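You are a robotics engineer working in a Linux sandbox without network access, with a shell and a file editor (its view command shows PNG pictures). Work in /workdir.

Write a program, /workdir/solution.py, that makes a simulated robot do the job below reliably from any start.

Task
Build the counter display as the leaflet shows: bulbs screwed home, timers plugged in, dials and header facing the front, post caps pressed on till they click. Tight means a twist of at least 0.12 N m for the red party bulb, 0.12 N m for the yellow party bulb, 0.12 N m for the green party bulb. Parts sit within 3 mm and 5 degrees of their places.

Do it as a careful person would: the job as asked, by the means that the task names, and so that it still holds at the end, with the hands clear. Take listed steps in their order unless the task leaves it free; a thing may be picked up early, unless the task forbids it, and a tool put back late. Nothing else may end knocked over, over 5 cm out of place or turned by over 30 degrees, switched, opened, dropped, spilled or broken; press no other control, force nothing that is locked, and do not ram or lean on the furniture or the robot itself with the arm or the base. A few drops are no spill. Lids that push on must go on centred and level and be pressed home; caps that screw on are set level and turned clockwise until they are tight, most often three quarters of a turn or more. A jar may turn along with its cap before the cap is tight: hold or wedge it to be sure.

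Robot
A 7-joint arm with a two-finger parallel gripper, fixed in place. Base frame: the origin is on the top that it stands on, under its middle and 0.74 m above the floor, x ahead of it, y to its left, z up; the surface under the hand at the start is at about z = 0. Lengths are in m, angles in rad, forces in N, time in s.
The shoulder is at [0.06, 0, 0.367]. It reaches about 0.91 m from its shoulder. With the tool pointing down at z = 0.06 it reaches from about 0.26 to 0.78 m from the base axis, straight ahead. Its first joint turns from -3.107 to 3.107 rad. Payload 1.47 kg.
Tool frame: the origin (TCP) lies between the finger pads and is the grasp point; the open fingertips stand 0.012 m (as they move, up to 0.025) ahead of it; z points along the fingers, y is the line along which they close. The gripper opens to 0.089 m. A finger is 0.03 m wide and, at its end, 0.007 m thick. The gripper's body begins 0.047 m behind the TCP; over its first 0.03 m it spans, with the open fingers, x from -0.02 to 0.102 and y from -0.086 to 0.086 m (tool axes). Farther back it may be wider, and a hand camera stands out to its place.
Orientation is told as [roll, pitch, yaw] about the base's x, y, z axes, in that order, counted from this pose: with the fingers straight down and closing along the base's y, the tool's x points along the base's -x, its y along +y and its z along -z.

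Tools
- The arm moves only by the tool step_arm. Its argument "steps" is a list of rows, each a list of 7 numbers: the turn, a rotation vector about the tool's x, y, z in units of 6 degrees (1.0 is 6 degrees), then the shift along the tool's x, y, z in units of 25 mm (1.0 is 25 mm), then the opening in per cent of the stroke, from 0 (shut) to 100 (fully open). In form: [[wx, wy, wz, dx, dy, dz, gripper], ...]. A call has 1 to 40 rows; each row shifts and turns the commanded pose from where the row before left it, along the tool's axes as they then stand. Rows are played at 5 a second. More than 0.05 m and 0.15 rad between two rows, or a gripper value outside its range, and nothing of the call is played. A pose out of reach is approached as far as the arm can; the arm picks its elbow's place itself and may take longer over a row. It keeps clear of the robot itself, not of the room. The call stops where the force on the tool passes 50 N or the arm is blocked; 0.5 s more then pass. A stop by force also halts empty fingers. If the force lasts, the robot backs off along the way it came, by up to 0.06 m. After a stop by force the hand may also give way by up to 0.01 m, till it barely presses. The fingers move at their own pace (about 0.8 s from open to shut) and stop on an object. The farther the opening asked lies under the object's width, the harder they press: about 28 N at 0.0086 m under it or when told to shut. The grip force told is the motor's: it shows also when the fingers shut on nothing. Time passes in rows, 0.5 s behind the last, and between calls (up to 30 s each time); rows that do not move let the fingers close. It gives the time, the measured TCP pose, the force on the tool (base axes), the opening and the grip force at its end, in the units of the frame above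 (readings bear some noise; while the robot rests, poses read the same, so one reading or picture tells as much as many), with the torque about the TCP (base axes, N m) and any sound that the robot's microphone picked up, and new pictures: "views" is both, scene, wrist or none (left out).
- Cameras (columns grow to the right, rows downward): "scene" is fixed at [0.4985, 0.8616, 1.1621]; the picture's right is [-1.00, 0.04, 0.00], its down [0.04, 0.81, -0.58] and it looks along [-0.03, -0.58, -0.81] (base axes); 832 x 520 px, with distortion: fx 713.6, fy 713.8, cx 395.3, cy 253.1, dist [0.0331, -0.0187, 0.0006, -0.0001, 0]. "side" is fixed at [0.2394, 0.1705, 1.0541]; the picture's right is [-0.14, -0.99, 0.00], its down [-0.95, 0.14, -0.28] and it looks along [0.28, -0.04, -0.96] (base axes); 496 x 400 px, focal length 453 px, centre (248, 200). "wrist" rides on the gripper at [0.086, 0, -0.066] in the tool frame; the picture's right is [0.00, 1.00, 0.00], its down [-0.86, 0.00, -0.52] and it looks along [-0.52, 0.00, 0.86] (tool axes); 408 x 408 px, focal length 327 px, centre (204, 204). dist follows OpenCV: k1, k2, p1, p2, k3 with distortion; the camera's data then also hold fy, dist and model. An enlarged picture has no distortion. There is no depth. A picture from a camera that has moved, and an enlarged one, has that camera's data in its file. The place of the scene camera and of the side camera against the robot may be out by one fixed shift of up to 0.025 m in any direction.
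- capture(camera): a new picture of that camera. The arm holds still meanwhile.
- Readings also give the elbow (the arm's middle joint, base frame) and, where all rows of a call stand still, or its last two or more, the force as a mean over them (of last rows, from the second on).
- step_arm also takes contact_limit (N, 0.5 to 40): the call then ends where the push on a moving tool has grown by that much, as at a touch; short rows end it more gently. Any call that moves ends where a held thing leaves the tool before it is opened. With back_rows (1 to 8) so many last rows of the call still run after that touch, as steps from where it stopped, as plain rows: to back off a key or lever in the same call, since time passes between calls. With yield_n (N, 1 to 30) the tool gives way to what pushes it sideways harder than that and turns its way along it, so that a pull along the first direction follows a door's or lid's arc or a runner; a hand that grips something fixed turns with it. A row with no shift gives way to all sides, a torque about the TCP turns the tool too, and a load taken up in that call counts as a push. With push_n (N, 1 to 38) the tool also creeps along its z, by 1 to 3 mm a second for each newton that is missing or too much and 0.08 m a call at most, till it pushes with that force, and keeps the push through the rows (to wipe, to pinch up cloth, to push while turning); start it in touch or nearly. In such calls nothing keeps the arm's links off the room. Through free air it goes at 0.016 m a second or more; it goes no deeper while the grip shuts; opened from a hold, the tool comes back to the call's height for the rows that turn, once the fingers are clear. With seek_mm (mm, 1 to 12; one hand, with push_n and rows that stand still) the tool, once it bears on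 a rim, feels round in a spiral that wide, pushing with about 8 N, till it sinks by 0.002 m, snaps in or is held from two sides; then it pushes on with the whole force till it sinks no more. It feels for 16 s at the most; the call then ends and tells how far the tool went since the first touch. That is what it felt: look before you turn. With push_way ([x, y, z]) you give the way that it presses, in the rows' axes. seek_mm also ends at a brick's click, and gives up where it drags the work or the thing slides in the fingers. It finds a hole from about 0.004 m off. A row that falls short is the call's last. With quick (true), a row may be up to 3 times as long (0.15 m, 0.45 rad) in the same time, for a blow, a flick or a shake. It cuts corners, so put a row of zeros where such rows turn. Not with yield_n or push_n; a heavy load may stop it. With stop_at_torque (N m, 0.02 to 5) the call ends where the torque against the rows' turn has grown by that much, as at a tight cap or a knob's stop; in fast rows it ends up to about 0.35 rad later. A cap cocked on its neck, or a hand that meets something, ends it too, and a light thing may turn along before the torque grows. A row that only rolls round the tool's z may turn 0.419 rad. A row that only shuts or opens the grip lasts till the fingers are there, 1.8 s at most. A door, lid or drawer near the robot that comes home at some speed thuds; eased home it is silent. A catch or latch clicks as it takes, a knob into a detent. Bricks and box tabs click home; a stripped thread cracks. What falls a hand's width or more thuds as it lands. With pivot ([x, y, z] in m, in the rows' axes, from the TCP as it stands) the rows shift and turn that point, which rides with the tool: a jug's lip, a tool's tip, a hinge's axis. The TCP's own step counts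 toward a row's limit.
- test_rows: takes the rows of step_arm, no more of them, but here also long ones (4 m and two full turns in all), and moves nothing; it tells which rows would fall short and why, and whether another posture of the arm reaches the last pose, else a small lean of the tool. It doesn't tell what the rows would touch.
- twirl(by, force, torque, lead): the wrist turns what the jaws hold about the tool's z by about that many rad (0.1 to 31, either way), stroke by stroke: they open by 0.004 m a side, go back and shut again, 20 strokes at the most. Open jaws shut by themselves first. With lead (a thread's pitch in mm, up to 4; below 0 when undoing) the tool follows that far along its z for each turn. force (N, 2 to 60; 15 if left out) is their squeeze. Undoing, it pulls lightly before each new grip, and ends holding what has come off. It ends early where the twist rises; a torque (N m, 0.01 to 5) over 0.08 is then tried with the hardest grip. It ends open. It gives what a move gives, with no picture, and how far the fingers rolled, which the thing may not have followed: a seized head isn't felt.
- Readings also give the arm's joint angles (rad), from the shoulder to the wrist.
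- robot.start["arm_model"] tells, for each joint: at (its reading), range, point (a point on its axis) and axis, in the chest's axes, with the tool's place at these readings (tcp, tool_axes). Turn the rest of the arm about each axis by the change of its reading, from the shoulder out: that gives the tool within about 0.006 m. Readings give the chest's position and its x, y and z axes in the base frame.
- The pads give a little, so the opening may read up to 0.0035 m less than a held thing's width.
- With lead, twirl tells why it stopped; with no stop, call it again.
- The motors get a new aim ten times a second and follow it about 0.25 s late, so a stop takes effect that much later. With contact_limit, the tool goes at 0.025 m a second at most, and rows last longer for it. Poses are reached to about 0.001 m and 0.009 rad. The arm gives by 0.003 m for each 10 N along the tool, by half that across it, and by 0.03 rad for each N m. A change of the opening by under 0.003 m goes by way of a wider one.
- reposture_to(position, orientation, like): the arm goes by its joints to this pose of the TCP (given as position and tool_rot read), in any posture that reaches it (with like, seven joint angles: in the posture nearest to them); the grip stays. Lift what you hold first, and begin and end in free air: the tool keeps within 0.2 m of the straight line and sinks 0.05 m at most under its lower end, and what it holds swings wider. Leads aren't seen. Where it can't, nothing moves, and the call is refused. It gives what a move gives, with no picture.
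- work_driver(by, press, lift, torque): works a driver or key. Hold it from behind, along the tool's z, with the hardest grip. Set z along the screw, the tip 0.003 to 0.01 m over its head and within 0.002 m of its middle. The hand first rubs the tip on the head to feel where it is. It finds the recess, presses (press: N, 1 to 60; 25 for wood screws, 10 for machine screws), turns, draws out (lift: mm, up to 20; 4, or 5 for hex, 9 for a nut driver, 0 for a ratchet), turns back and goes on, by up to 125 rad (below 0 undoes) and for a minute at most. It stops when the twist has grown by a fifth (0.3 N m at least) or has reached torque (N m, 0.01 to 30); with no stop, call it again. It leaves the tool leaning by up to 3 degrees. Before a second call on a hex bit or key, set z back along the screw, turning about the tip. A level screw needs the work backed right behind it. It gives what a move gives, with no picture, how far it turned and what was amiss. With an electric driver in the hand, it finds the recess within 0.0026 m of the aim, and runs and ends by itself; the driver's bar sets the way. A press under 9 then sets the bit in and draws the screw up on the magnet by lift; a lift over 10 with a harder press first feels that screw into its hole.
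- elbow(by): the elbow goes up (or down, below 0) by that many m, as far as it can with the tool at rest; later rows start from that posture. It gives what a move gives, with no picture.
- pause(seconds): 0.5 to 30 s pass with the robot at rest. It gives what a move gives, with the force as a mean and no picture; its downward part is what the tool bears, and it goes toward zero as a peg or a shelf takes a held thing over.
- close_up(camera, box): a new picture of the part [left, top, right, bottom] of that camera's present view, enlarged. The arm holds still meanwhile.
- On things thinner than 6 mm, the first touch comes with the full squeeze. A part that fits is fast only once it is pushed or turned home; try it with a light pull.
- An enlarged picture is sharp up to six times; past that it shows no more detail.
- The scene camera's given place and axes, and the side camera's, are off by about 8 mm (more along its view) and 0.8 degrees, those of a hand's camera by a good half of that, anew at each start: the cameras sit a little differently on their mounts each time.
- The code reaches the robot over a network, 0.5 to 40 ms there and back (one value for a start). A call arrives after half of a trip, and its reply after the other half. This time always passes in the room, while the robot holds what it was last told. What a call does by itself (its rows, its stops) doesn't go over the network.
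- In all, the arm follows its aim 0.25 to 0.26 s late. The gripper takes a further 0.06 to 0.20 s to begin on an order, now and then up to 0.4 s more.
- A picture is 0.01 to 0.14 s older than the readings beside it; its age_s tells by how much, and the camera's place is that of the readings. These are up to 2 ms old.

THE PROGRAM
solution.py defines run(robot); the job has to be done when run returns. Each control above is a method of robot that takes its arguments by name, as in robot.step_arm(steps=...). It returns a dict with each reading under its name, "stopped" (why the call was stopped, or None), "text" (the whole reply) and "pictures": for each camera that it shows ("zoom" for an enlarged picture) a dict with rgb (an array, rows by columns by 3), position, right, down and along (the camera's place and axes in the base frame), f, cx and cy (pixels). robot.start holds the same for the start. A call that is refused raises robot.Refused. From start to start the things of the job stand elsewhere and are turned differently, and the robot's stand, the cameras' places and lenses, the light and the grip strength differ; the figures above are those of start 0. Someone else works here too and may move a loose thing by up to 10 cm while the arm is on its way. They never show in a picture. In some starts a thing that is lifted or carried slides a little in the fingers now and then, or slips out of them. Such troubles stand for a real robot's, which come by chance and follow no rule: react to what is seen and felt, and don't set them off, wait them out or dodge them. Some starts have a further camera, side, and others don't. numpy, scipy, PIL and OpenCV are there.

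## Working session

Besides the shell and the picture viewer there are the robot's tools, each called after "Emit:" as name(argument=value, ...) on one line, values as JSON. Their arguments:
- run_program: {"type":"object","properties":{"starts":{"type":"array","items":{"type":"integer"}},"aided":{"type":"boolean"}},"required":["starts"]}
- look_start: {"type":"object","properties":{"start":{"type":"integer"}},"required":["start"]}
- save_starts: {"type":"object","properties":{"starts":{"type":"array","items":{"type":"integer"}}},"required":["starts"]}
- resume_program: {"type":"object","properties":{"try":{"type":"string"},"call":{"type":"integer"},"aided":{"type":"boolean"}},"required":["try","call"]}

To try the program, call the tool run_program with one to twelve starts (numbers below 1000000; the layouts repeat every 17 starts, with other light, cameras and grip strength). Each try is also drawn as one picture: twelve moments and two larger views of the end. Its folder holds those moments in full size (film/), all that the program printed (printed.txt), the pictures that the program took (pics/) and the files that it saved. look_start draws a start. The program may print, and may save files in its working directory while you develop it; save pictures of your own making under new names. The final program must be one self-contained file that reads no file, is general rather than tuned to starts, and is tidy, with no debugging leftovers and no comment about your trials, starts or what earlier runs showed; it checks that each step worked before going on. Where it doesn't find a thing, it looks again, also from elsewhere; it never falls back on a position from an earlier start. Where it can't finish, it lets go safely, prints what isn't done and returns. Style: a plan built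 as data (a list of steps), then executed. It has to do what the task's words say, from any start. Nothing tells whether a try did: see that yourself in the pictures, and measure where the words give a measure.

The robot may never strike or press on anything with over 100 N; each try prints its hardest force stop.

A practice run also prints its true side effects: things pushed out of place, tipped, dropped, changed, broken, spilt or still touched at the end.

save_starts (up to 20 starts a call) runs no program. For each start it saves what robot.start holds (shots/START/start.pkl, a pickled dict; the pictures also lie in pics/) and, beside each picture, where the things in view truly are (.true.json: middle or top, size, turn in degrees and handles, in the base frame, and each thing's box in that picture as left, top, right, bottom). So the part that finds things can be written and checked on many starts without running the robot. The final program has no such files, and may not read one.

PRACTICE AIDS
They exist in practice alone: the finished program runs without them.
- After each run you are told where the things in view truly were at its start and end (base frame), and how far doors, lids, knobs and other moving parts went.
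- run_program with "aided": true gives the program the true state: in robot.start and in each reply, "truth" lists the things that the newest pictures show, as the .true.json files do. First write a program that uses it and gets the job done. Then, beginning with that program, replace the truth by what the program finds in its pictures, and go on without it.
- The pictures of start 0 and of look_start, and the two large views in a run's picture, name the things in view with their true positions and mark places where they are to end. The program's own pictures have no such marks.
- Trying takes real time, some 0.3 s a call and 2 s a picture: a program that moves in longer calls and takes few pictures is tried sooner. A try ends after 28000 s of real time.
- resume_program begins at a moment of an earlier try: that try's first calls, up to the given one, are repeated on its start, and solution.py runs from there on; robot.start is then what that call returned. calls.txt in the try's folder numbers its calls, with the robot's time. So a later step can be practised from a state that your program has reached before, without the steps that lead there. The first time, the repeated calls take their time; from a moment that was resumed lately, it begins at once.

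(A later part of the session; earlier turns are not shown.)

```bash
cd /workdir && ls && ls dev dev/src && wc -l dev/src/*.py && cat dev/e20.py && echo ------- && cat runs/019_start2/printed.txt | cut -c1-260 | tail -60
```

```text
dev
pics
runs
shots
solution.py
start0
dev:
aid.py
brief.py
build.sh
dump.py
e1.py
e2.py
e20.py
e3.py
e4.py
e5.py
e6.py
ed.py
kin0.py
lib0.py
mont.py
shapefit.py
spots.py
src
util.py
vis0.py

dev/src:
00_head.py
10_kin.py
20_arm.py
30_vision.py
40_kit.py
50_parts.py
60_cell.py
70_eyes.py
80_build.py
90_main.py
   85 dev/src/00_head.py
  146 dev/src/10_kin.py
  101 dev/src/20_arm.py
  245 dev/src/30_vision.py
  102 dev/src/40_kit.py
  250 dev/src/50_parts.py
  131 dev/src/60_cell.py
  250 dev/src/70_eyes.py
  275 dev/src/80_build.py
   39 dev/src/90_main.py
 1624 total
def screw_in(self, step):
    arm, kind = self.arm, step.kind
    V=ticket_no('e20'+step.title[13:16])%3;print('VARIANT',V)
    mouth = self.enter(step)
    self.push_home(step, mouth)
    self.let_go();self.withdraw();self.cell.open_to(0.056)
    centre=apply(raised(mouth,-kind.depth), kind.anchor)
    tools = np.array([hand_pose(centre + 0.003 * Z, side) for side in np.arange(12) * 30 * DEG])
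    paths = np.stack([raised(tools, self.HOVER), tools], axis=1)
    c=self.cell.rate(paths, hand_balls(0.056), self.cell.blocks(step.part));print(c)
    tool = tools[c.argmin()]
    self.cell.travel(raised(tool, self.HOVER));arm.picture();arm.glide(tool, pace=0.01)
    def tell(r): print('  t',r['time'],np.round(r['joint angles'],2).tolist(),r['position'],r['tool_rot'],r['ft_torque'],r['force'],r['finger_gap'],r['stopped'],[t['centre'] for t in r.get('truth',[]) if NAMES[kind]==t['name']],r['text'][:160].replace('\n','|') if V<2 else '')
    print('q',np.round(arm.q,2).tolist())
    if V==1: r=arm.robot.elbow(by=-0.05);tell(r)
    if V<2:
        for _ in range(3):
            r=arm.robot.twirl(by=25, force=15, torque=0.3, lead=3);tell(r)
            if 'rose to the torque' in str(r['stopped']): break
    else:
        for sgn in (1,-1): print(arm.robot.test_rows(steps=[[0,0,sgn*4,0,0,0,60]]*10)['text'][:600])
        def roll(a,g,**k):
            n=int(np.ceil(abs(a)/0.41));r=arm.robot.step_arm(steps=[[0,0,a/n/(6*DEG),0,0,0,g]]*n,**k);arm.note(r);return r
        for i in range(9):
            tell(roll(-1.9-arm.q[6],62))
            arm.robot.step_arm(steps=[[0,0,0,0,0,0,44]])
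            arm.robot.step_arm(steps=[[0,0,0,0,0,0.001/.025,44]])
            r=roll(3.8,44,stop_at_torque=0.2);tell(r)
            arm.robot.step_arm(steps=[[0,0,0,0,0,0,62]])
            if r['stopped']: break
    arm.robot.step_arm(steps=[[0,0,0,0,0,-1,66]]*3)
    raise Runaway()
Builder.screw_in=screw_in
_run=run
def run(robot):
    global ONLY
    f=[t for t in robot.start['truth'] if 'timer' in t['name']]
    ONLY=('yellow bulb',) if min(t['centre'][1] for t in f)<-0.3 else ('green bulb',)
    _run(robot)
-------
 align 6 sup 0.90 n 763 kit [255.5 119.7] -90.08 mount [-2.6 -0.7  0.1] [ 1.1 -1.6  9.3]
 align 6 sup 0.90 n 763 kit [255.5 119.7] -90.08 mount [-2.6 -0.7  0.1] [ 1.1 -1.6  9.3]
 spot 5 red party bulb True err [ 2.1  1.  -6.5] yaw - tilt 0.0/0 sup 1.00 n 48 cpu 0.3
 spot 5 yellow party bulb True err [ 1.7 -2.7 -6.8] yaw - tilt 0.0/0 sup 1.00 n 48 cpu 0.2
 spot 5 green party bulb True err [ 1.8 -0.9 -6.8] yaw - tilt 0.0/0 sup 1.00 n 48 cpu 0.2
 spot 5 dial timer True err [ 2.1 -2.7 -3.9] yaw -2 tilt 2.7/0 sup 0.93 n 91 cpu 0.2
 spot 5 dial timer False err [-14.5   5.    0. ] yaw -45 tilt 0.0/0 sup 0.26 n 24 cpu 4.4
 spot 13 red price ticket True err [-3.9  1.1  0. ] yaw 1 tilt 3.9/0 sup 0.92 n 44 cpu 0.2
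 spot 13 yellow price ticket True err [ 0.  -0.6 -0. ] yaw -1 tilt 0.1/0 sup 0.92 n 44 cpu 0.2
 spot 13 green price ticket True err [-4.5 -2.1  0. ] yaw -1 tilt 2.1/0 sup 0.88 n 42 cpu 0.3
 spot 13 grooved post True err [ 0.3 -2.3 -0.5] yaw 11 tilt 0.6/0 sup 0.79 n 82 cpu 0.5
 spot 13 grooved post True err [ 0.5 -0.5 -0.5] yaw 0 tilt 0.2/0 sup 0.94 n 98 cpu 0.5
 spot 13 header board True err [-0.5 -0.2 -0.1] yaw 0 tilt 0.4/0 sup 0.95 n 80 cpu 0.7
 spot 13 post cap True err [-0.4 -0.7 -0. ] yaw -2 tilt 0.0/0 sup 0.68 n 34 cpu 2.2
 spot 13 post cap True err [-0.5 -0.8 -0. ] yaw -3 tilt 0.0/0 sup 0.60 n 30 cpu 2.0
== screw in the green bulb call 13 t=41
 choose 15 lean 15 roll 0
 spot 18 green party bulb True err [ 0.4 -0.1  0.5] yaw - tilt 0.7/0 sup 1.00 n 59 cpu 0.2
 choose 20 lean 15 roll 0
 spot 22 green party bulb True err [ 0.3 -0.1  0.3] yaw - tilt 0.8/0 sup 1.00 n 59 cpu 0.2
VARIANT 0
 hold 28 foot shift [-1.4 -1.2  0.6] turn [ 1.1 -2.  -0.1] err [ 0.5 -0.1 -0.1] yaw - tilt 2.5/2 sup 0.58 n 72
 sunk 32 11.9 of 11.5
[inf inf inf inf inf inf inf inf inf inf inf inf]
q [-0.0, -0.35, 0.41, 3.16, 0.43, 0.33, -0.03]
  ~stopped 40 twirl the arm was blocked (arm near the robot's body); the commanded pose is now the measured one
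  t 114.0 [-0.2, -0.32, 0.64, 3.1, 0.68, 0.31, -0.51] [0.2869, 0.0508, 0.1177] [-0.012, 0.059, -2.861] [0.02, 0.03, 0.03] [0.0, 0.3, 0.0] 0.0645 the arm was blocked (arm near the robot's body); the commanded pose is now the measured one [[0.287, 0.048, 0.09]] 
  t 182.9 [0.17, -0.29, 0.08, 3.13, 0.16, 0.24, -0.54] [0.2858, 0.0472, 0.1153] [0.007, 0.059, -2.515] [0.01, 0.0, 0.01] [0.3, -0.6, 0.9] 0.0645 None [[0.287, 0.048, 0.086]] time: 182.9|position: [0.2858, 0.0472, 0.1153]|tool_rot: [0.007, 0.059, -2.515]|force:
  t 221.7 [0.3, -0.26, -0.14, 3.14, -0.05, 0.2, -0.98] [0.2867, 0.0481, 0.1124] [0.043, 0.054, -1.941] [0.0, 0.02, 0.01] [0.3, 0.1, -0.3] 0.0645 the twist at the wrist rose to the torque asked for [[0.287, 0.048, 0.083]] time: 221.7|position: [0.2867, 0.0481, 
Traceback (most recent call last):
  File "solution.py", line 1746, in run
    if not builder.perform(step):
           ~~~~~~~~~~~~~~~^^^^^^
  File "solution.py", line 1338, in perform
    getattr(self, step.method)(step)
    ~~~~~~~~~~~~~~~~~~~~~~~~~~^^^^^^
  File "solution.py", line 1783, in screw_in
    raise Runaway()
<run_path>.Runaway
                                                                                                                                                                                                                                                                    
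```

```bash
cd /workdir && cat runs/019_start14/printed.txt | cut -c1-260 | tail -50
```

```text
 spot 13 yellow price ticket True err [-1.6  1.2 -0. ] yaw -1 tilt 0.3/0 sup 1.00 n 48 cpu 0.2
 spot 13 green price ticket True err [-5.7 -0.5  0. ] yaw -1 tilt 2.7/0 sup 0.90 n 43 cpu 0.3
 spot 13 grooved post True err [-1.5  0.6 -0.5] yaw 0 tilt 0.2/0 sup 0.88 n 92 cpu 0.5
 spot 13 grooved post True err [-1.4  0.7 -0.5] yaw 0 tilt 0.1/0 sup 0.98 n 102 cpu 0.5
 spot 13 header board True err [-2.3  0.9 -0. ] yaw 0 tilt 0.5/0 sup 1.00 n 87 cpu 0.7
 spot 13 post cap True err [-1.6  0.8 -0. ] yaw -3 tilt 0.0/0 sup 0.74 n 37 cpu 2.1
 spot 13 post cap True err [-1.6  0.8 -0. ] yaw -2 tilt 0.0/0 sup 0.70 n 35 cpu 0.2
== screw in the yellow bulb call 13 t=44
 choose 15 lean 15 roll 0
 spot 18 yellow party bulb True err [-0.6  0.4  0.7] yaw - tilt 0.3/0 sup 1.00 n 59 cpu 0.2
 choose 20 lean 15 roll 0
 spot 22 yellow party bulb True err [-0.7  0.6  0.6] yaw - tilt 0.4/0 sup 1.00 n 58 cpu 0.2
VARIANT 0
  ~slide 27 reposture_to yellow party bulb [-0.2 -1.7 -1.9] tilt 5
 hold 28 foot shift [ 20.    0.9 -10.8] turn [-0.7 22.6 -0.2] err [1.6 7.4 0.9] yaw - tilt 22.7/5 sup 0.43 n 50
 hold 31 foot shift [-10.1  -0.7   6.1] turn [  0.7 -12.2  -0.1] err [ 1.5  3.6 -0.9] yaw - tilt 12.1/24 sup 0.48 n 56
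 hold 34 foot shift [-9.8 -5.3  3.4] turn [  5.6 -10.9  -0.3] err [-0.2  0.5 -0.3] yaw - tilt 12.0/12 sup 0.82 n 92
  touch 38 foot [246.6 -21.3  24. ] goal [245.3 -20.   -0.6] F [-1.5 -1.   0.1]
  ~moved 39 step_arm t=99 yellow party bulb [246. -20.  63.] -> [249. -24.  48.] yaw -87.0 -85.0 tilt 11 tcp [246. -21.  82.]
screw in the yellow bulb: it lies badly in the hand
 choose 42 lean 15 roll 0
 spot 45 yellow party bulb True err [-0.9 -1.1  0.3] yaw - tilt 6.7/11 sup 0.93 n 56 cpu 0.2
 choose 47 lean 15 roll 0
 spot 49 yellow party bulb True err [-0.7  1.3  0.4] yaw - tilt 13.4/11 sup 0.95 n 56 cpu 0.2
 choose 51 lean 15 roll 0
 spot 53 yellow party bulb True err [-1.3  0.6  0.4] yaw - tilt 12.9/11 sup 0.96 n 55 cpu 0.2
VARIANT 1
 hold 59 foot shift [-2.6  0.8  0.6] turn [-0.7 -3.5  0. ] err [-0.5  0.2 -0.3] yaw - tilt 3.4/2 sup 0.69 n 85
 hold 62 foot shift [-0.1  0.   0.1] turn [ 0.  -0.1  0. ] err [-1.1 -0.3 -0.1] yaw - tilt 0.1/1 sup 0.71 n 88
  touch 65 foot [ 0.6  4.7 57.6] goal [ 0.   5.  56.5] F [-0.7 -1.5  0.5]
 sunk 66 11.7 of 11.5
[inf inf inf inf inf inf inf inf inf inf inf inf]
q [0.97, -0.78, -1.36, 3.08, -1.29, 0.79, 0.87]
  t 152.8 [1.02, -1.0, -1.46, 3.07, -1.41, 1.0, 0.92] [0.2602, 0.0193, 0.1112] [-0.003, -0.002, -3.138] [-0.02, -0.02, 0.02] [-0.4, -0.5, -0.2] 0.0561 None [[0.261, 0.02, 0.091]] time: 152.8|position: [0.2602, 0.0193, 0.1112]|tool_rot: [-0.003, -0.002, -3.138]
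  t 212.9 [0.33, -0.34, -0.41, 3.17, -0.45, 0.31, 3.08] [0.2625, 0.0208, 0.1091] [-0.002, -0.004, 0.429] [-0.01, 0.04, -0.02] [-0.1, 0.2, -0.3] 0.064 None [[0.261, 0.02, 0.087]] time: 212.9|position: [0.2625, 0.0208, 0.1091]|tool_rot: [-0.002, -0.004, 0.429]|f
  ~stopped 76 twirl the arm has no room for the strokes
  t 241.5 [0.33, -0.35, -0.41, 3.17, -0.44, 0.32, 3.08] [0.2624, 0.0207, 0.1096] [-0.002, -0.002, 0.429] [-0.06, 0.1, -0.02] [-1.3, -1.0, 2.1] 0.0436 the arm has no room for the strokes [[0.261, 0.02, 0.087]] time: 241.5|position: [0.2624, 0.0207, 0.1096]|tool
  ~stopped 77 twirl the arm has no room for the strokes
  t 278.6 [0.34, -0.35, -0.42, 3.16, -0.46, 0.33, 3.08] [0.2628, 0.0209, 0.1097] [-0.002, 0.0, 0.438] [-0.02, -0.02, 0.06] [1.1, 0.2, 0.0] 0.0441 the arm has no room for the strokes [[0.261, 0.02, 0.087]] time: 278.6|position: [0.2628, 0.0209, 0.1097]|tool_rot
Traceback (most recent call last):
  File "solution.py", line 1746, in run
    if not builder.perform(step):
           ~~~~~~~~~~~~~~~^^^^^^
  File "solution.py", line 1338, in perform
    getattr(self, step.method)(step)
    ~~~~~~~~~~~~~~~~~~~~~~~~~~^^^^^^
  File "solution.py", line 1783, in screw_in
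    raise Runaway()
<run_path>.Runaway
                                                                                                                                                                                                                                                                    
```

```bash
cd /workdir/dev/src && cat 00_head.py 10_kin.py 20_arm.py
```

```text
"""Builds the counter display: bulbs, timers, tickets, posts, header and caps.

The kit frame has its origin on the table under the plinth's middle, x to the right as seen from the front,
y to the back and z up.  Poses are 4 x 4 matrices; lengths are in m, angles in rad, forces in N.
"""
import itertools
from dataclasses import dataclass, field

import cv2
import numpy as np
from numpy.linalg import inv, norm
from scipy.ndimage import gaussian_filter1d, map_coordinates
from scipy.spatial.transform import Rotation

DEG = np.pi / 180
X, Y, Z = np.eye(3)


class Trouble(Exception):
    """A step did not work out; it may be tried again."""


class Lost(Trouble):
    """The part has left the fingers."""


# ---------------------------------------------------------------- poses

def pose(shift=(0, 0, 0), turn=(0, 0, 0)):
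    T = np.eye(4)
    T[:3, :3] = Rotation.from_rotvec(turn).as_matrix()
    T[:3, 3] = shift
    return T


def spin(axis, angle):
    return pose(turn=np.multiply(axis, angle))


def turn_of(T):
    return Rotation.from_matrix(T[..., :3, :3]).as_rotvec()


def apply(T, points):
    return np.asarray(points) @ T[:3, :3].T + T[:3, 3]


def unit(v):
    return v / np.maximum(norm(v, axis=-1, keepdims=True), 1e-12)


def raised(T, height):
    return pose(height * Z) @ T


def between(A, B, share):
    T = A @ pose(turn=share * turn_of(inv(A) @ B))
    T[:3, 3] = A[:3, 3] + share * (B[:3, 3] - A[:3, 3])
    return T


def apart(A, B):
    """Distance and angle between two poses."""
    return norm(A[:3, 3] - B[:3, 3]), norm(turn_of(inv(A) @ B))


def tilt_of(T):
    return np.arccos(np.clip(T[2, 2], -1, 1))


def wrap(angle):
    return (angle + np.pi) % (2 * np.pi) - np.pi


DOWN = spin(Y, np.pi)


def hand_pose(at, side, lean=0.0):
    """Fingers down at a point, the camera towards the azimuth `side`.

    A positive lean turns the hand about its closing line so that the camera rises.
    """
    return pose(at, (side + np.pi) * Z) @ DOWN @ spin(Y, lean)


# ---------------------------------------------------------------- the robot's body and what it must keep clear of

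STROKE = 0.089
CAMERA_IN_TOOL = pose((0.0863, 0, -0.0668)) @ spin(Y, -31.12 * DEG) @ spin(Z, np.pi / 2)


def tip_reach(gap):
    """How far the fingertips stand ahead of the tool's origin at this opening."""
    return np.sqrt(0.055 ** 2 - (gap / 2 - 0.009) ** 2) - 0.030


def grid(xs, ys, zs, radius):
    return [(*centre, radius) for centre in itertools.product(xs, ys, zs)]


def finger_balls(gap):
    tip, half = tip_reach(gap), gap / 2
    return np.array(
        grid((-0.012, -0.004, 0.004, 0.012), (-half - 0.004, half + 0.004), tip - np.arange(0.004, 0.04, 0.007), 0.004)
        + grid((-0.007, 0.007), (-half - 0.011, half + 0.011), (tip - 0.046,), 0.009)
        + grid((-0.004, 0.004), (-half - 0.024, half + 0.024), (tip - 0.061,), 0.011)
        + grid((0,), (-0.052 - half / 2, 0.052 + half / 2), (-0.066,), 0.013))


PALM_BALLS = np.array(
    grid((0,), (-0.033, -0.011, 0.011, 0.033), (-0.068,), 0.023)
    + grid((0,), (-0.025, 0, 0.025), (-0.095, -0.122), 0.033)
    + grid((-0.040,), (-0.008, 0.008), (-0.085, -0.105), 0.019)
    + [(0.093, 0, -0.079, 0.022), (0.072, 0, -0.102, 0.010), (0.056, 0, -0.114, 0.010),
       (0, 0, -0.160, 0.045), (0, 0, -0.200, 0.047), (0, 0, -0.247, 0.055)])


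def hand_balls(gap):
    """The hand as balls (x, y, z, radius) in the tool frame."""
    return np.vstack([finger_balls(gap), PALM_BALLS])


def finger_blocks(gap):
    """The fingers as they hide things from the hand camera."""
    tip = tip_reach(gap)
    return [block((0, side * (gap / 2 + out), tip - back), half) for side in (-1, 1) for out, back, half in (
        (0.004, 0.020, (0.0165, 0.0045, 0.021)), (0.012, 0.040, (0.012, 0.009, 0.017)),
        (0.030, 0.070, (0.018, 0.026, 0.020)))]


def block(centre, half, rounding=0.0):
    """A box with rounded edges; `half` does not include the rounding."""
    return pose(centre), np.array(half, float), rounding


def moved(T, blocks):
    return [(T @ B, half, rounding) for B, half, rounding in blocks]


def clearance(centres, radii, blocks):
    """The least gap between balls (..., n, 3) and blocks."""
    least = np.full(centres.shape[:-2], 1.0)
    for B, half, rounding in blocks:
        out = np.abs((centres - B[:3, 3]) @ B[:3, :3]) - half
        gaps = norm(np.maximum(out, 0), axis=-1) + np.minimum(out.max(-1), 0) - rounding - radii
        least = np.minimum(least, gaps.min(-1))
    return least


def carried(poses, balls):
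    return np.einsum('nij,kj->nki', poses[:, :3, :3], balls[:, :3]) + poses[:, None, :3, 3]


STAND = [block((0, 0.047, 0.085), (0.14, 0.173, 0.015)), block((-0.11, 0.175, 0.7), (0, 0, 0.6), 0.04),
         block((0.06, 0, 0.23), (0, 0, 0.13), 0.06)]


class Chain:
    """Kinematics of the arm, for many postures at a time."""

    def __init__(self, start):
        model, chest = start['arm_model'], np.array(start['chest position'])
        self.at = np.array(model['at'])
        self.low, self.high = np.array(model['range']).T
        self.points = np.array(model['point']) + chest
        self.axes = unit(np.array(model['axis']))
        self.tool = np.eye(4)
        self.tool[:3, :3] = Rotation.from_matrix(np.array(model['tool_axes']).T).as_matrix()
        self.tool[:3, 3] = np.array(model['tcp']) + chest
        self.shoulder = self.points[1]

    def forward(self, q):
        """Tool poses, and a point on each joint's axis with its direction."""
        T = np.tile(np.eye(4), (len(q), 1, 1))
        points, axes = np.zeros((2, len(q), 7, 3))
        for i, (point, axis) in enumerate(zip(self.points, self.axes)):
            points[:, i] = T[:, :3, :3] @ point + T[:, :3, 3]
            axes[:, i] = T[:, :3, :3] @ axis
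            K, angle = np.cross(np.eye(3), axis), (q[:, i] - self.at[i])[:, None, None]
            T[:, :3, :3] = T[:, :3, :3] @ (np.eye(3) + np.sin(angle) * K + (1 - np.cos(angle)) * (K @ K))
            T[:, :3, 3] = points[:, i] - T[:, :3, :3] @ point
        return T @ self.tool, points, axes

    def solve(self, goals, q=None):
        """Postures for the goal poses with the elbow up, or else near the given ones; and which were reached.

        The elbow may be folded a little past its end: in a straight move the arm makes up for that by swinging it out.
        """
        fresh = q is None
        if fresh:
            q = np.tile((0, 0, 0, 2.0, 0, 1.1, 0), (len(goals), 1))
            wrists = goals[:, :3, 3] - 0.27 * goals[:, :3, 2] - self.shoulder
            q[:, 0] = np.arctan2(wrists[:, 1], wrists[:, 0])
            across = self.forward(q)[0][:, :3, :3].transpose(0, 2, 1) @ goals[:, :3, 0, None]
            q[:, 6] = np.arctan2(across[:, 1, 0], across[:, 0, 0])
        q = np.array(q, float)
        for step in range(30):
            easing = fresh and step < 15
            T, points, axes = self.forward(q)
            turn = Rotation.from_matrix(goals[:, :3, :3] @ T[:, :3, :3].transpose(0, 2, 1)).as_rotvec()
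            error = np.hstack([goals[:, :3, 3] - T[:, :3, 3], 0.3 * turn])
            reached = norm(error, axis=1) < 1e-4
            if reached.all() and not easing:
                break
            J = np.concatenate([np.cross(axes, T[:, None, :3, 3] - points), 0.3 * axes], axis=2).transpose(0, 2, 1)
            wish = -easing * q * (0, 0, 0.3, 0, 0.1, 0, 0)
            rest = np.linalg.solve(J @ J.transpose(0, 2, 1) + 1e-4 * np.eye(6), error[..., None] - J @ wish[..., None])
            change = wish + (J.transpose(0, 2, 1) @ rest)[..., 0]
            q += change / np.maximum(np.abs(change).max(1, keepdims=True) / 0.4, 1)
            q[:, :6] = np.clip(q[:, :6], self.low[:6], self.high[:6] + (0, 0, 0, 0.06, 0, 0))
            if easing:
                q[:, 6] = wrap(q[:, 6])
        return q, reached & (np.abs(q[:, 6]) < self.high[6]) & (np.abs(q[:, 4]) < 1.9)

    def body(self, q, balls):
        """Centres and radii of the balls that stand for the forearm and for what the tool carries."""
        T, points, axes = self.forward(q)
        forearm = points[:, 5, None] - axes[:, 4, None] * np.arange(0, 0.31, 0.06)[:, None]
        centres = np.concatenate([forearm, points[:, 3, None], carried(T, balls)], axis=1)
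        return centres, np.r_[np.full(7, 0.06), balls[:, 3]]

    def awkwardness(self, q):
        """Grows near the joints' ends, with the elbow or forearm turned out and with the arm stretched straight."""
        wrist = self.forward(q)[1][:, 5]
        span = norm(self.points[3] - self.shoulder) + norm(self.points[5] - self.points[3])
        stretch = np.maximum(norm(wrist - self.shoulder, axis=1) - span + 0.03, 0) / 0.03
        folded = np.maximum(q[:, 3] - self.high[3] + 0.2, 0) / 0.2
        rolled = np.maximum(np.abs(q[:, 6]) - 0.8 * self.high[6], 0) / (0.2 * self.high[6])
        return 2 * stretch ** 2 + folded ** 2 + 2 * rolled ** 2 + 0.2 * q[:, 2] ** 2 + 0.1 * q[:, 4] ** 2


# ---------------------------------------------------------------- moving the arm

NO_LOAD = np.zeros((0, 4))


class Arm:
    """Drives the robot and keeps its latest readings."""

    def __init__(self, robot):
        self.robot = robot
        self.chain = Chain(robot.start)
        self.opening = STROKE
        self.load = NO_LOAD
        self.width = 0.0
        self.clicked = False
        self.note(robot.start)

    def note(self, reply):
        self.tool = pose(reply['position'], Rotation.from_euler('xyz', reply['tool_rot']).as_rotvec()) @ DOWN
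        self.q = np.array(reply['joint angles'])
        self.gap = reply['finger_gap']
        self.force = np.array(reply.get('mean force', reply['force']))
        self.stopped = reply['stopped']
        self.clicked |= any(sound in str(reply.get('heard')) for sound in ('snap', 'click'))
        if self.gap < 0.55 * self.width:
            raise Lost('the part has left the fingers')

    def balls(self):
        return np.vstack([hand_balls(max(self.gap, self.opening)), self.load])

    def rows(self, goals, pace=0.04, turn=0.13):
        """Rows that lead from the present pose through the goals, with at most `pace` and `turn` a row."""
        rows, here = [], self.tool
        for goal in goals:
            distance, angle = apart(here, goal)
            count, start = max(1, int(np.ceil(max(distance / pace, angle / turn)))), here
            for i in range(count):
                there = between(start, goal, (i + 1) / count)
                step, here = inv(here) @ there, there
                rows.append([*(turn_of(step) / (6 * DEG)).tolist(), *(step[:3, 3] / 0.025).tolist(), self.per_cent()])
        return rows

    def per_cent(self):
        return float(np.clip(100 * self.opening / STROKE, 0, 100))

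    def still(self, count=1):
        return [[0, 0, 0, 0, 0, 0, self.per_cent()]] * count

    def play(self, rows, **options):
        """Plays rows; True if they ran to their end."""
        for first in range(0, len(rows), 40):
            self.note(self.robot.step_arm(steps=rows[first:first + 40], **options))
            if self.stopped:
                return False
        return True

    def move(self, *goals, pace=0.04, turn=0.13, **options):
        return self.play(self.rows(goals, pace, turn), **options)

    def glide(self, *goals, pace=0.03):
        """A move through free air."""
        if not self.move(*goals, pace=pace):
            raise Trouble(f'the arm was stopped on its way: {self.stopped}')

    def can_move(self, *goals):
        return 'would fall short' not in self.robot.test_rows(steps=self.rows(goals, 0.1, 0.5))

    def can_reach(self, goal):
        text = self.robot.test_rows(steps=self.rows([goal], 4, 4))['text']
        return 'every row is in reach' in text or 'another posture of the arm reaches' in text

    def set_opening(self, opening):
        self.opening, self.width = opening, 0.0
        self.play(self.still())

    def picture(self, box=None):
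        """A picture of the hand camera.  Its place also gives the tool's pose, more exactly than the readings do."""
        if box is None:
            picture = self.robot.capture(camera='wrist')['pictures']['wrist']
        else:
            picture = self.robot.close_up(camera='wrist', box=box)['pictures']['zoom']
        self.tool = camera_pose(picture) @ inv(CAMERA_IN_TOOL)
        return picture

    def reposture(self, q):
        goal = self.chain.forward(q[None])[0][0]
        orientation = Rotation.from_matrix((goal @ DOWN)[:3, :3]).as_euler('xyz')
        try:
            self.note(self.robot.reposture_to(position=goal[:3, 3].tolist(), orientation=orientation.tolist(),
                                              like=q.tolist()))
        except self.robot.Refused as refusal:
            raise Trouble(f'the arm cannot go there: {refusal}') from None
        if self.stopped:
            raise Trouble(f'the arm was stopped on its way: {self.stopped}')


def camera_pose(picture):
    axes = np.array([picture['right'], picture['down'], picture['along']]).T
    return pose(picture['position'], Rotation.from_matrix(axes).as_rotvec())
```

```bash
cd /workdir/dev/src && cat 30_vision.py 40_kit.py
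```

```text
# ---------------------------------------------------------------- fitting shapes to pictures

BRIGHT = np.ones(3) / 3


class View:
    """A picture, its camera, and the blocks that may stand between the camera and what it looks at."""

    def __init__(self, picture, mount=np.eye(4), balance=1.0):
        self.rgb = (picture['rgb'] * balance).astype(np.float32)
        self.size = np.array(self.rgb.shape[1::-1])
        self.given = camera_pose(picture)
        self.pose = self.given @ mount
        self.focal = np.array([picture['f'], picture.get('fy', picture['f'])])
        self.centre = np.array([picture['cx'], picture['cy']]) - 0.5
        self.bend = np.array(picture.get('dist', (0.0, 0.0)))[:2]
        self.screens = []

    def pixels(self, points):
        """Where points given in the camera's frame show."""
        flat = points[..., :2] / np.maximum(points[..., 2:], 1e-3)
        r2 = np.minimum((flat * flat).sum(-1, keepdims=True), 1)
        return self.centre + self.focal * flat * (1 + self.bend[0] * r2 + self.bend[1] * r2 * r2)

    def project(self, points):
        return self.pixels(apply(inv(self.pose), points))

    def ray(self, pixel):
        flat = (np.asarray(pixel) - self.centre) / self.focal
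        r2 = flat @ flat
        return self.pose[:3, :3] @ unit(np.r_[flat / (1 + self.bend[0] * r2 + self.bend[1] * r2 * r2), 1])

    def on_level(self, pixel, height):
        eye, ray = self.pose[:3, 3], self.ray(pixel)
        return eye + ray * (height - eye[2]) / min(ray[2], -1e-3)

    def inside(self, pixels, border=1):
        return ((pixels >= border) & (pixels <= self.size - 1 - border)).all(-1)

    def colours(self, pixels):
        flat = pixels.reshape(len(pixels), -1, 2).astype(np.float32)
        found = cv2.remap(self.rgb, flat, None, cv2.INTER_LINEAR, borderMode=cv2.BORDER_REPLICATE)
        return found.reshape(*pixels.shape[:-1], 3)

    def look_up(self, image, points):
        """Values of a one-channel image at points of the base frame; 0 outside the picture."""
        pixels = self.project(points)
        column, row = np.moveaxis(np.clip(np.rint(pixels), 0, self.size - 1).astype(int), -1, 0)
        return image[row, column] * self.inside(pixels)

    def sees(self, points):
        return self.inside(self.project(points), 3) & ~screened(self.pose[:3, 3], points, self.screens)

    def box_around(self, points, border=6):
        """A box for close_up that holds the points."""
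        pixels = self.project(points)
        low, high = pixels.min(0) - border, pixels.max(0) + border
        half = np.minimum(self.size * max(((high - low) / self.size).max(), 1 / 6), self.size) / 2
        middle = np.clip((low + high) / 2, half, self.size - half)
        return np.rint(np.r_[middle - half, middle + half]).astype(int).tolist()


def screened(eye, points, blocks):
    """Which of the points are hidden from the eye by a block."""
    hidden = np.zeros(len(points), bool)
    for B, half, rounding in blocks:
        origin, ways = apply(inv(B), eye), (points - eye) @ B[:3, :3]
        ways = np.where(np.abs(ways) < 1e-9, 1e-9, ways)
        near, far = np.sort([(-half - rounding - origin) / ways, (half + rounding - origin) / ways], axis=0)
        hidden |= np.maximum(near.max(1), 0) < np.minimum(far.min(1), 1 - 0.002 / norm(ways, axis=1))
    return hidden


# An edge is a row of 13 numbers: a point, the edge's direction there, a direction that leads out of the shape, the
# mix of red, green and blue that is stronger inside than outside, and 1 if that mix may just as well be weaker.

def edges(points, along, outward, mix, either=0):
    count = len(points)
    return np.hstack([np.broadcast_to(part, (count, width))
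                      for part, width in ((points, 3), (along, 3), (outward, 3), (mix, 3), (either, 1))])


def line(a, b, outward, mix, count, trim=0.12, either=0):
    a, b = np.array(a, float), np.array(b, float)
    return edges(a + np.linspace(trim, 1 - trim, count)[:, None] * (b - a), unit(b - a), outward, mix, either)


def ring(centre, radius, mix, count, normal=Z, either=0):
    first = unit(np.cross(normal, X if abs(normal[0]) < 0.9 else Y))
    angles = np.arange(count)[:, None] * 2 * np.pi / count
    outward = np.cos(angles) * first + np.sin(angles) * np.cross(normal, first)
    return edges(np.add(centre, radius * outward), np.cross(normal, outward), outward, mix, either)


def frame(centre, half_x, half_y, mix, count, trim=0.15):
    """The four sides of a level rectangle."""
    return np.vstack([line(np.add(centre, out - along), np.add(centre, out + along), unit(out), mix, count, trim)
                      for out, along in ((half_x * X, half_y * Y), (-half_x * X, half_y * Y),
                                         (half_y * Y, half_x * X), (-half_y * Y, half_x * X))])


def skyline(rim, eye):
    """Those edges of a top face whose side wall is turned away from the eye."""
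    return rim[((rim[:, :3] - eye) * rim[:, 6:9]).sum(1) > -0.01]


def near_side(rim, eye):
    return rim[(unit(eye - rim[:, :3]) * rim[:, 6:9]).sum(1) > 0.1]


def ball_outline(centre, radius, eye, mix, count):
    way, distance = unit(eye - centre), norm(eye - centre)
    return ring(centre + way * radius ** 2 / distance, radius * np.sqrt(1 - (radius / distance) ** 2), mix, count, way)


def box_outline(centre, half, eye, mix, spacing, rounding=0.0, either=0):
    """The silhouette of a box; `half` includes the rounding."""
    found, axes, half = [], np.eye(3), np.array(half, float)
    for i, j, k in ((0, 1, 2), (1, 2, 0), (2, 0, 1)):
        for a, b in itertools.product((-1, 1), repeat=2):
            corner = np.add(centre, a * (half[j] - rounding) * axes[j] + b * (half[k] - rounding) * axes[k])
            way = eye - corner
            if (a * way[j] > rounding) != (b * way[k] > rounding):
                outward = unit(np.cross(axes[i], way))
                outward *= np.sign(outward @ (a * axes[j] + b * axes[k]))
                middle, reach = corner + rounding * outward, (half[i] - rounding) * axes[i]
                count = int(np.clip(2 * half[i] / spacing, 2, 24))
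                found.append(line(middle - reach, middle + reach, outward, mix, count, max(0.3 / count, 0.04), either))
    return np.vstack(found)


def edge_pixels(view, shape, T):
    """Pixels of the edges of a shape that stands at T in the camera's frame, and their outward normals."""
    at = view.pixels(apply(T, shape[:, :3]))
    along = view.pixels(apply(T, shape[:, :3] + 1e-4 * shape[:, 3:6])) - at
    outward = view.pixels(apply(T, shape[:, :3] + 1e-4 * shape[:, 6:9])) - at
    normals = unit(along[:, ::-1] * (1, -1))
    return at, normals * np.sign((normals * outward).sum(1))[:, None]


def contrasts(view, shape, at, normals, reach):
    """How strong an edge of the right kind is at each offset along the normals."""
    step = max(0.5, reach / 16)
    count = int(np.ceil(reach / step)) + 4
    offsets = np.arange(-count, count + 1) * step
    spots = at[:, None, None] + offsets[:, None, None] * normals[:, None, None] \
        + np.array([-1.2, 0, 1.2])[:, None] * (normals[:, ::-1] * (1, -1))[:, None, None]
    colours = view.colours(spots).mean(2)
    slope = -gaussian_filter1d(np.einsum('nkc,nc->nk', colours, shape[:, 9:12]), 1.6, axis=1, order=1) / step
    slope = np.where(shape[:, 12:] > 0, np.abs(slope), slope) * view.inside(spots[:, :, 1])
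    level = 12 + colours.mean((1, 2))[:, None]
    return offsets[3:-3], (slope * max(1, step) / level)[:, 3:-3]


def best_shift(view, shape, at, normals, reach, steps=14):
    """The shift of the whole outline, in pixels, that lays it best on the picture's edges, and how well."""
    step = max(1.0, reach / steps)
    span = np.arange(-reach, reach + step / 2, step)
    shifts = np.stack(np.meshgrid(span, span), -1).reshape(-1, 2)
    spots, across = at[:, None] + shifts, (1.0 + step / 2) * normals[:, None]
    inner, outer = view.colours(spots - across), view.colours(spots + across)
    step_down = np.einsum('nkc,nc->nk', inner - outer, shape[:, 9:12]) / (12 + (inner + outer).mean(-1) / 2)
    step_down = np.where(shape[:, 12:] > 0, np.abs(step_down), step_down) * view.inside(spots)
    scores = np.clip(step_down, -0.1, 0.25).mean(0)
    return shifts[scores.argmax()], scores.max()


def match_edges(view, outline, T, reach, slide=0.0):
    """Visible edge points of a shape at T in the camera's frame, their matches in the picture, and which are good."""
    shape = outline(inv(T)[:3, 3])
    shape = shape[view.sees(apply(view.pose @ T, shape[:, :3]))]
    if len(shape) < 4:
        return np.zeros((0, 3)), np.zeros((0, 2)), np.zeros((0, 2)), np.zeros(0, bool)
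    at, normals = edge_pixels(view, shape, T)
    scale = view.focal[0] / np.median(apply(T, shape[:, :3])[:, 2])
    if slide:
        at = at + best_shift(view, shape, at, normals, slide * scale)[0]
    offsets, strength = contrasts(view, shape, at, normals, max(1.5, reach * scale))
    peaks = (strength[:, 1:-1] >= strength[:, :-2]) & (strength[:, 1:-1] >= strength[:, 2:])
    best = (strength[:, 1:-1] * peaks * (1 - 0.5 * (offsets[1:-1] / offsets[-1]) ** 2)).argmax(1)
    rows = np.arange(len(best))
    before, top, after = (strength[rows, best + i] for i in range(3))
    fraction = np.clip(0.5 * (before - after) / np.minimum(before - 2 * top + after, -1e-9), -0.5, 0.5)
    offset = offsets[best + 1] + fraction * (offsets[1] - offsets[0])
    return shape[:, :3], at + offset[:, None] * normals, normals, peaks[rows, best] & (top > 0.015)


@dataclass
class Fit:
    values: np.ndarray
    spread: np.ndarray
    support: float
    count: int

    @property
    def merit(self):
        return self.count * self.support


def fit(terms, spread, reaches, slide=0.0):
    """Parameters, starting from zero with the given spread, that lay outlines on pictures.

    A term is a view, an outline, and a function from the parameters to the shape's pose in that camera's frame.
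    """
    spread = np.array(spread, float)
    values, tweak = np.zeros(len(spread)), np.eye(len(spread)) * 1e-6
    for turn, reach in enumerate(reaches):
        matches = [match_edges(view, outline, place(values), reach, slide if turn == 0 else 0)
                   for view, outline, place in terms]
        good = np.concatenate([match[3] for match in matches])
        metres = np.concatenate([apply(place(values), match[0])[:, 2] / view.focal[0]
                                 for (view, _, place), match in zip(terms, matches)])
        noise = np.hypot(0.3, 6e-5 / metres)

        def misses(trial):
            return np.concatenate([((view.pixels(apply(place(trial), points)) - found) * normals).sum(1)
                                   for (view, _, place), (points, found, normals, _) in zip(terms, matches)])

        miss = misses(values)
        slopes = np.array([misses(values + change) - miss for change in tweak]).T * 1e6
        step = np.zeros(len(spread))
        for softness in ((8, 3, 1, 1) if turn == 0 and slide else (2, 1, 1, 1)):
            weights = good / noise ** 2 / (1 + ((miss + slopes @ step) / softness / (noise + 0.2 * reach / metres)) ** 2)
            normal = (slopes.T * weights) @ slopes + np.diag(spread ** -2)
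            step = -np.linalg.solve(normal, (slopes.T * weights) @ miss + values / spread ** 2)
        values = values + step
    close = good & (np.abs(miss + slopes @ step) < 3 * noise)
    return Fit(values, np.sqrt(np.diag(inv(normal))), close.mean() if len(close) else 0.0, int(close.sum()))


def nudge(values):
    return pose(values[:3], values[3:6])


def fit_pose(views, outline, guess, shift, turn, reaches, slide=0.0):
    """The pose near the guess that fits the views; `shift` and `turn` are its spreads along the guess's own axes."""
    terms = [(view, outline, lambda values, seen=inv(view.pose) @ guess: seen @ nudge(values)) for view in views]
    result = fit(terms, np.r_[np.broadcast_to(shift, 3), np.broadcast_to(turn, 3)], reaches, slide)
    return guess @ nudge(result.values), result


def ramp(values, low, high):
    return np.clip((values - low) / (high - low), 0, 1)


# ---------------------------------------------------------------- the plinth and the kit board, in the kit frame

BOARD_TOP, PLINTH_TOP = 0.009, 0.035
LAMPS = [np.array((x, 0.005, 0.0635)) for x in (-0.072, 0, 0.072)]
OUTLETS = [np.array((x, -0.022, 0.057)) for x in (-0.148, 0.148)]
SLOTS = [np.array((x, -0.066, 0.0442)) for x in (-0.072, 0, 0.072)]
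SLEEVES = [np.array((x, 0.066, 0.070)) for x in (-0.12, 0.12)]


def standing(top, half_x, half_y, foot=0.0):
    return block((top[0], top[1], (top[2] + foot) / 2), (half_x, half_y, (top[2] - foot) / 2))


FITTINGS = ([standing(top, 0.013, 0.013) for top in LAMPS] + [standing(top, 0.03, 0.03) for top in OUTLETS]
            + [standing(top, 0.0286, 0.0051) for top in SLOTS] + [standing(top, 0.0123, 0.0123) for top in SLEEVES])
PLINTH = FITTINGS + [standing((0, 0, PLINTH_TOP), 0.18, 0.085)]
BOARD = ([standing((0, 0.07, BOARD_TOP), 0.43, 0.165)]
         + [standing((0.245, y, 0.031), 0.013, 0.013) for y in (-0.02, 0.07, 0.16)]
         + [standing((0.36, y + dy, 0.031), 0.024, 0.004) for y in (0.015, 0.145) for dy in (-0.03, 0.03)]
         + [standing((-0.325, y, 0.031), 0.013, 0.013) for y in (0.03, 0.13)]
         + [standing((-0.245, y, 0.017), 0.015, 0.005) for y in (0.045, 0.115, 0.185)]
         + [standing((-0.395, y, 0.029), 0.006, 0.015) for y in (0.02, 0.16)])
BACKDROP = [(pose((0, 0.335, 0.125), -32 * DEG * X), np.array((0.215, 0.012, 0.17)), 0.0),
            block((0, 0.66, 0.5), (2, 0.2, 0.6))]

PLINTH_RIMS = np.vstack(
    [frame(top, 0.03, 0.03, BRIGHT, 8) for top in OUTLETS]
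    + [frame(top, 0.0286, 0.0051, BRIGHT, 5, 0.25) for top in SLOTS]
    + [frame(top, 0.0123, 0.0123, BRIGHT, 5, 0.25) for top in SLEEVES]
    + [ring(top, 0.015, BRIGHT, 24) for top in LAMPS]
    + [ring((*top[:2], 0.040), 0.022, BRIGHT, 20) for top in LAMPS]
    + [frame((0, 0, PLINTH_TOP - 0.0005), 0.18, 0.085, -BRIGHT, 10, 0.05)])
PLINTH_HOLES = np.vstack([ring(top, 0.00745, -BRIGHT, 16) for top in LAMPS]
                         + [ring(top + x * X, 0.0029, -BRIGHT, 10) for top in OUTLETS for x in (-0.0095, 0.0095)])


def plinth_outline(eye):
    shape = np.vstack([skyline(PLINTH_RIMS, eye), PLINTH_HOLES])
    return shape[~screened(eye, shape[:, :3] + 0.001 * Z, FITTINGS)]


WHITE_SPOTS = np.array([top + (x, y, 0) for top in OUTLETS for x in (-0.02, 0.02) for y in (-0.02, 0, 0.02)]
                       + [top + (x, 0, -0.008) for top in LAMPS for x in (-0.01, 0.01)]
                       + [top - 0.012 * Z for top in SLEEVES for _ in range(2)])
BLUE_SPOTS = np.array([(x, y, PLINTH_TOP) for x, y in itertools.chain(
    itertools.product((-0.09, -0.045, 0, 0.045, 0.09), (-0.042, 0.05, 0.074)),
    itertools.product((-0.166, 0.166), (-0.072, 0.04, 0.072)))])
BOARD_SPOTS = np.array([(x, y, 0.02) for x, y in itertools.chain(
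    itertools.product((-0.15, -0.075, 0, 0.075, 0.15), (-0.11, 0.11)),
    itertools.product((-0.205, 0.205), (-0.06, 0, 0.06)))])


def plinth_guesses(view, count=4):
    """The likeliest poses of the kit, judged by the plinth's blue top and white fittings."""
    rgb = cv2.GaussianBlur(view.rgb, (0, 0), max(1.0, 0.003 * view.focal[0] / view.pose[2, 3]))
    blue = ramp((rgb[..., 2] - rgb[..., :2].max(-1)) / (rgb[..., 2] + 10), 0.06, 0.2)
    light = np.log(rgb.min(-1) + 5)
    white = ramp(light, *np.percentile(light, (35, 97)))
    span = np.arange(-0.9, 0.9, 0.008)
    places = np.stack(np.meshgrid(span, span, [0.0]), -1).reshape(-1, 3)
    around = np.array([(x, y, PLINTH_TOP) for x in (-0.05, 0, 0.05) for y in (-0.05, 0, 0.05)])
    blueness = view.look_up(blue, places[:, None] + around).mean(1)
    places = places[np.argsort(-blueness)[:min(1500, max(1, (blueness > 0.25).sum()))]]
    angles, scores = np.arange(0, 360, 4) * DEG, []
    for angle in angles:
        def mean(image, spots):
            return view.look_up(image, places[:, None] + apply(spin(Z, angle), spots)).mean(1)
        scores.append(mean(blue - 0.5 * white, BLUE_SPOTS) + mean(white - blue, WHITE_SPOTS) - mean(blue, BOARD_SPOTS))
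    scores, guesses = np.array(scores), []
    for _ in range(count):
        i, j = np.unravel_index(scores.argmax(), scores.shape)
        guesses.append(pose(places[j], angles[i] * Z))
        scores[np.ix_(np.abs(wrap(angles - angles[i])) < 0.3, norm(places - places[j], axis=1) < 0.04)] = -9
    return guesses


def find_plinth(view):
    """The kit's pose as one view shows it, or None."""
    fits = [fit_pose([view], plinth_outline, guess, (0.02, 0.02, 0.01), (0.01, 0.01, 0.1),
                     (0.007, 0.005, 0.003, 0.002, 0.001), slide=0.012) for guess in plinth_guesses(view)]
    found, result = max(fits, key=lambda pair: pair[1].count)
    if result.support < 0.35 or result.count < 80:
        return None
    level = view.on_level(view.project(apply(found, 0.05 * Z)), 0.05)
    return pose((*level[:2], 0), np.arctan2(found[1, 0], found[0, 0]) * Z)


def calibrate(views, kit, mount, kit_spread, mount_spread, slide):
    """Refines the kit's pose and a camera's mount together, from pictures of the plinth."""
    terms = [(view, plinth_outline, lambda values, given=view.given:
              inv(given @ mount @ nudge(values[6:])) @ kit @ nudge(values)) for view in views]
    result = fit(terms, np.r_[kit_spread, mount_spread], (0.004, 0.003, 0.002, 0.001, 0.0006, 0.0006), slide)
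    return kit @ nudge(result.values), mount @ nudge(result.values[6:]), result


def white_balance(view, kit):
    """Gains that turn the outlets' tops a neutral white."""
    spots = apply(kit, WHITE_SPOTS[:12])
    white = np.median(view.colours(view.project(spots[view.sees(spots)])), axis=0)
    return white.mean() / white
```

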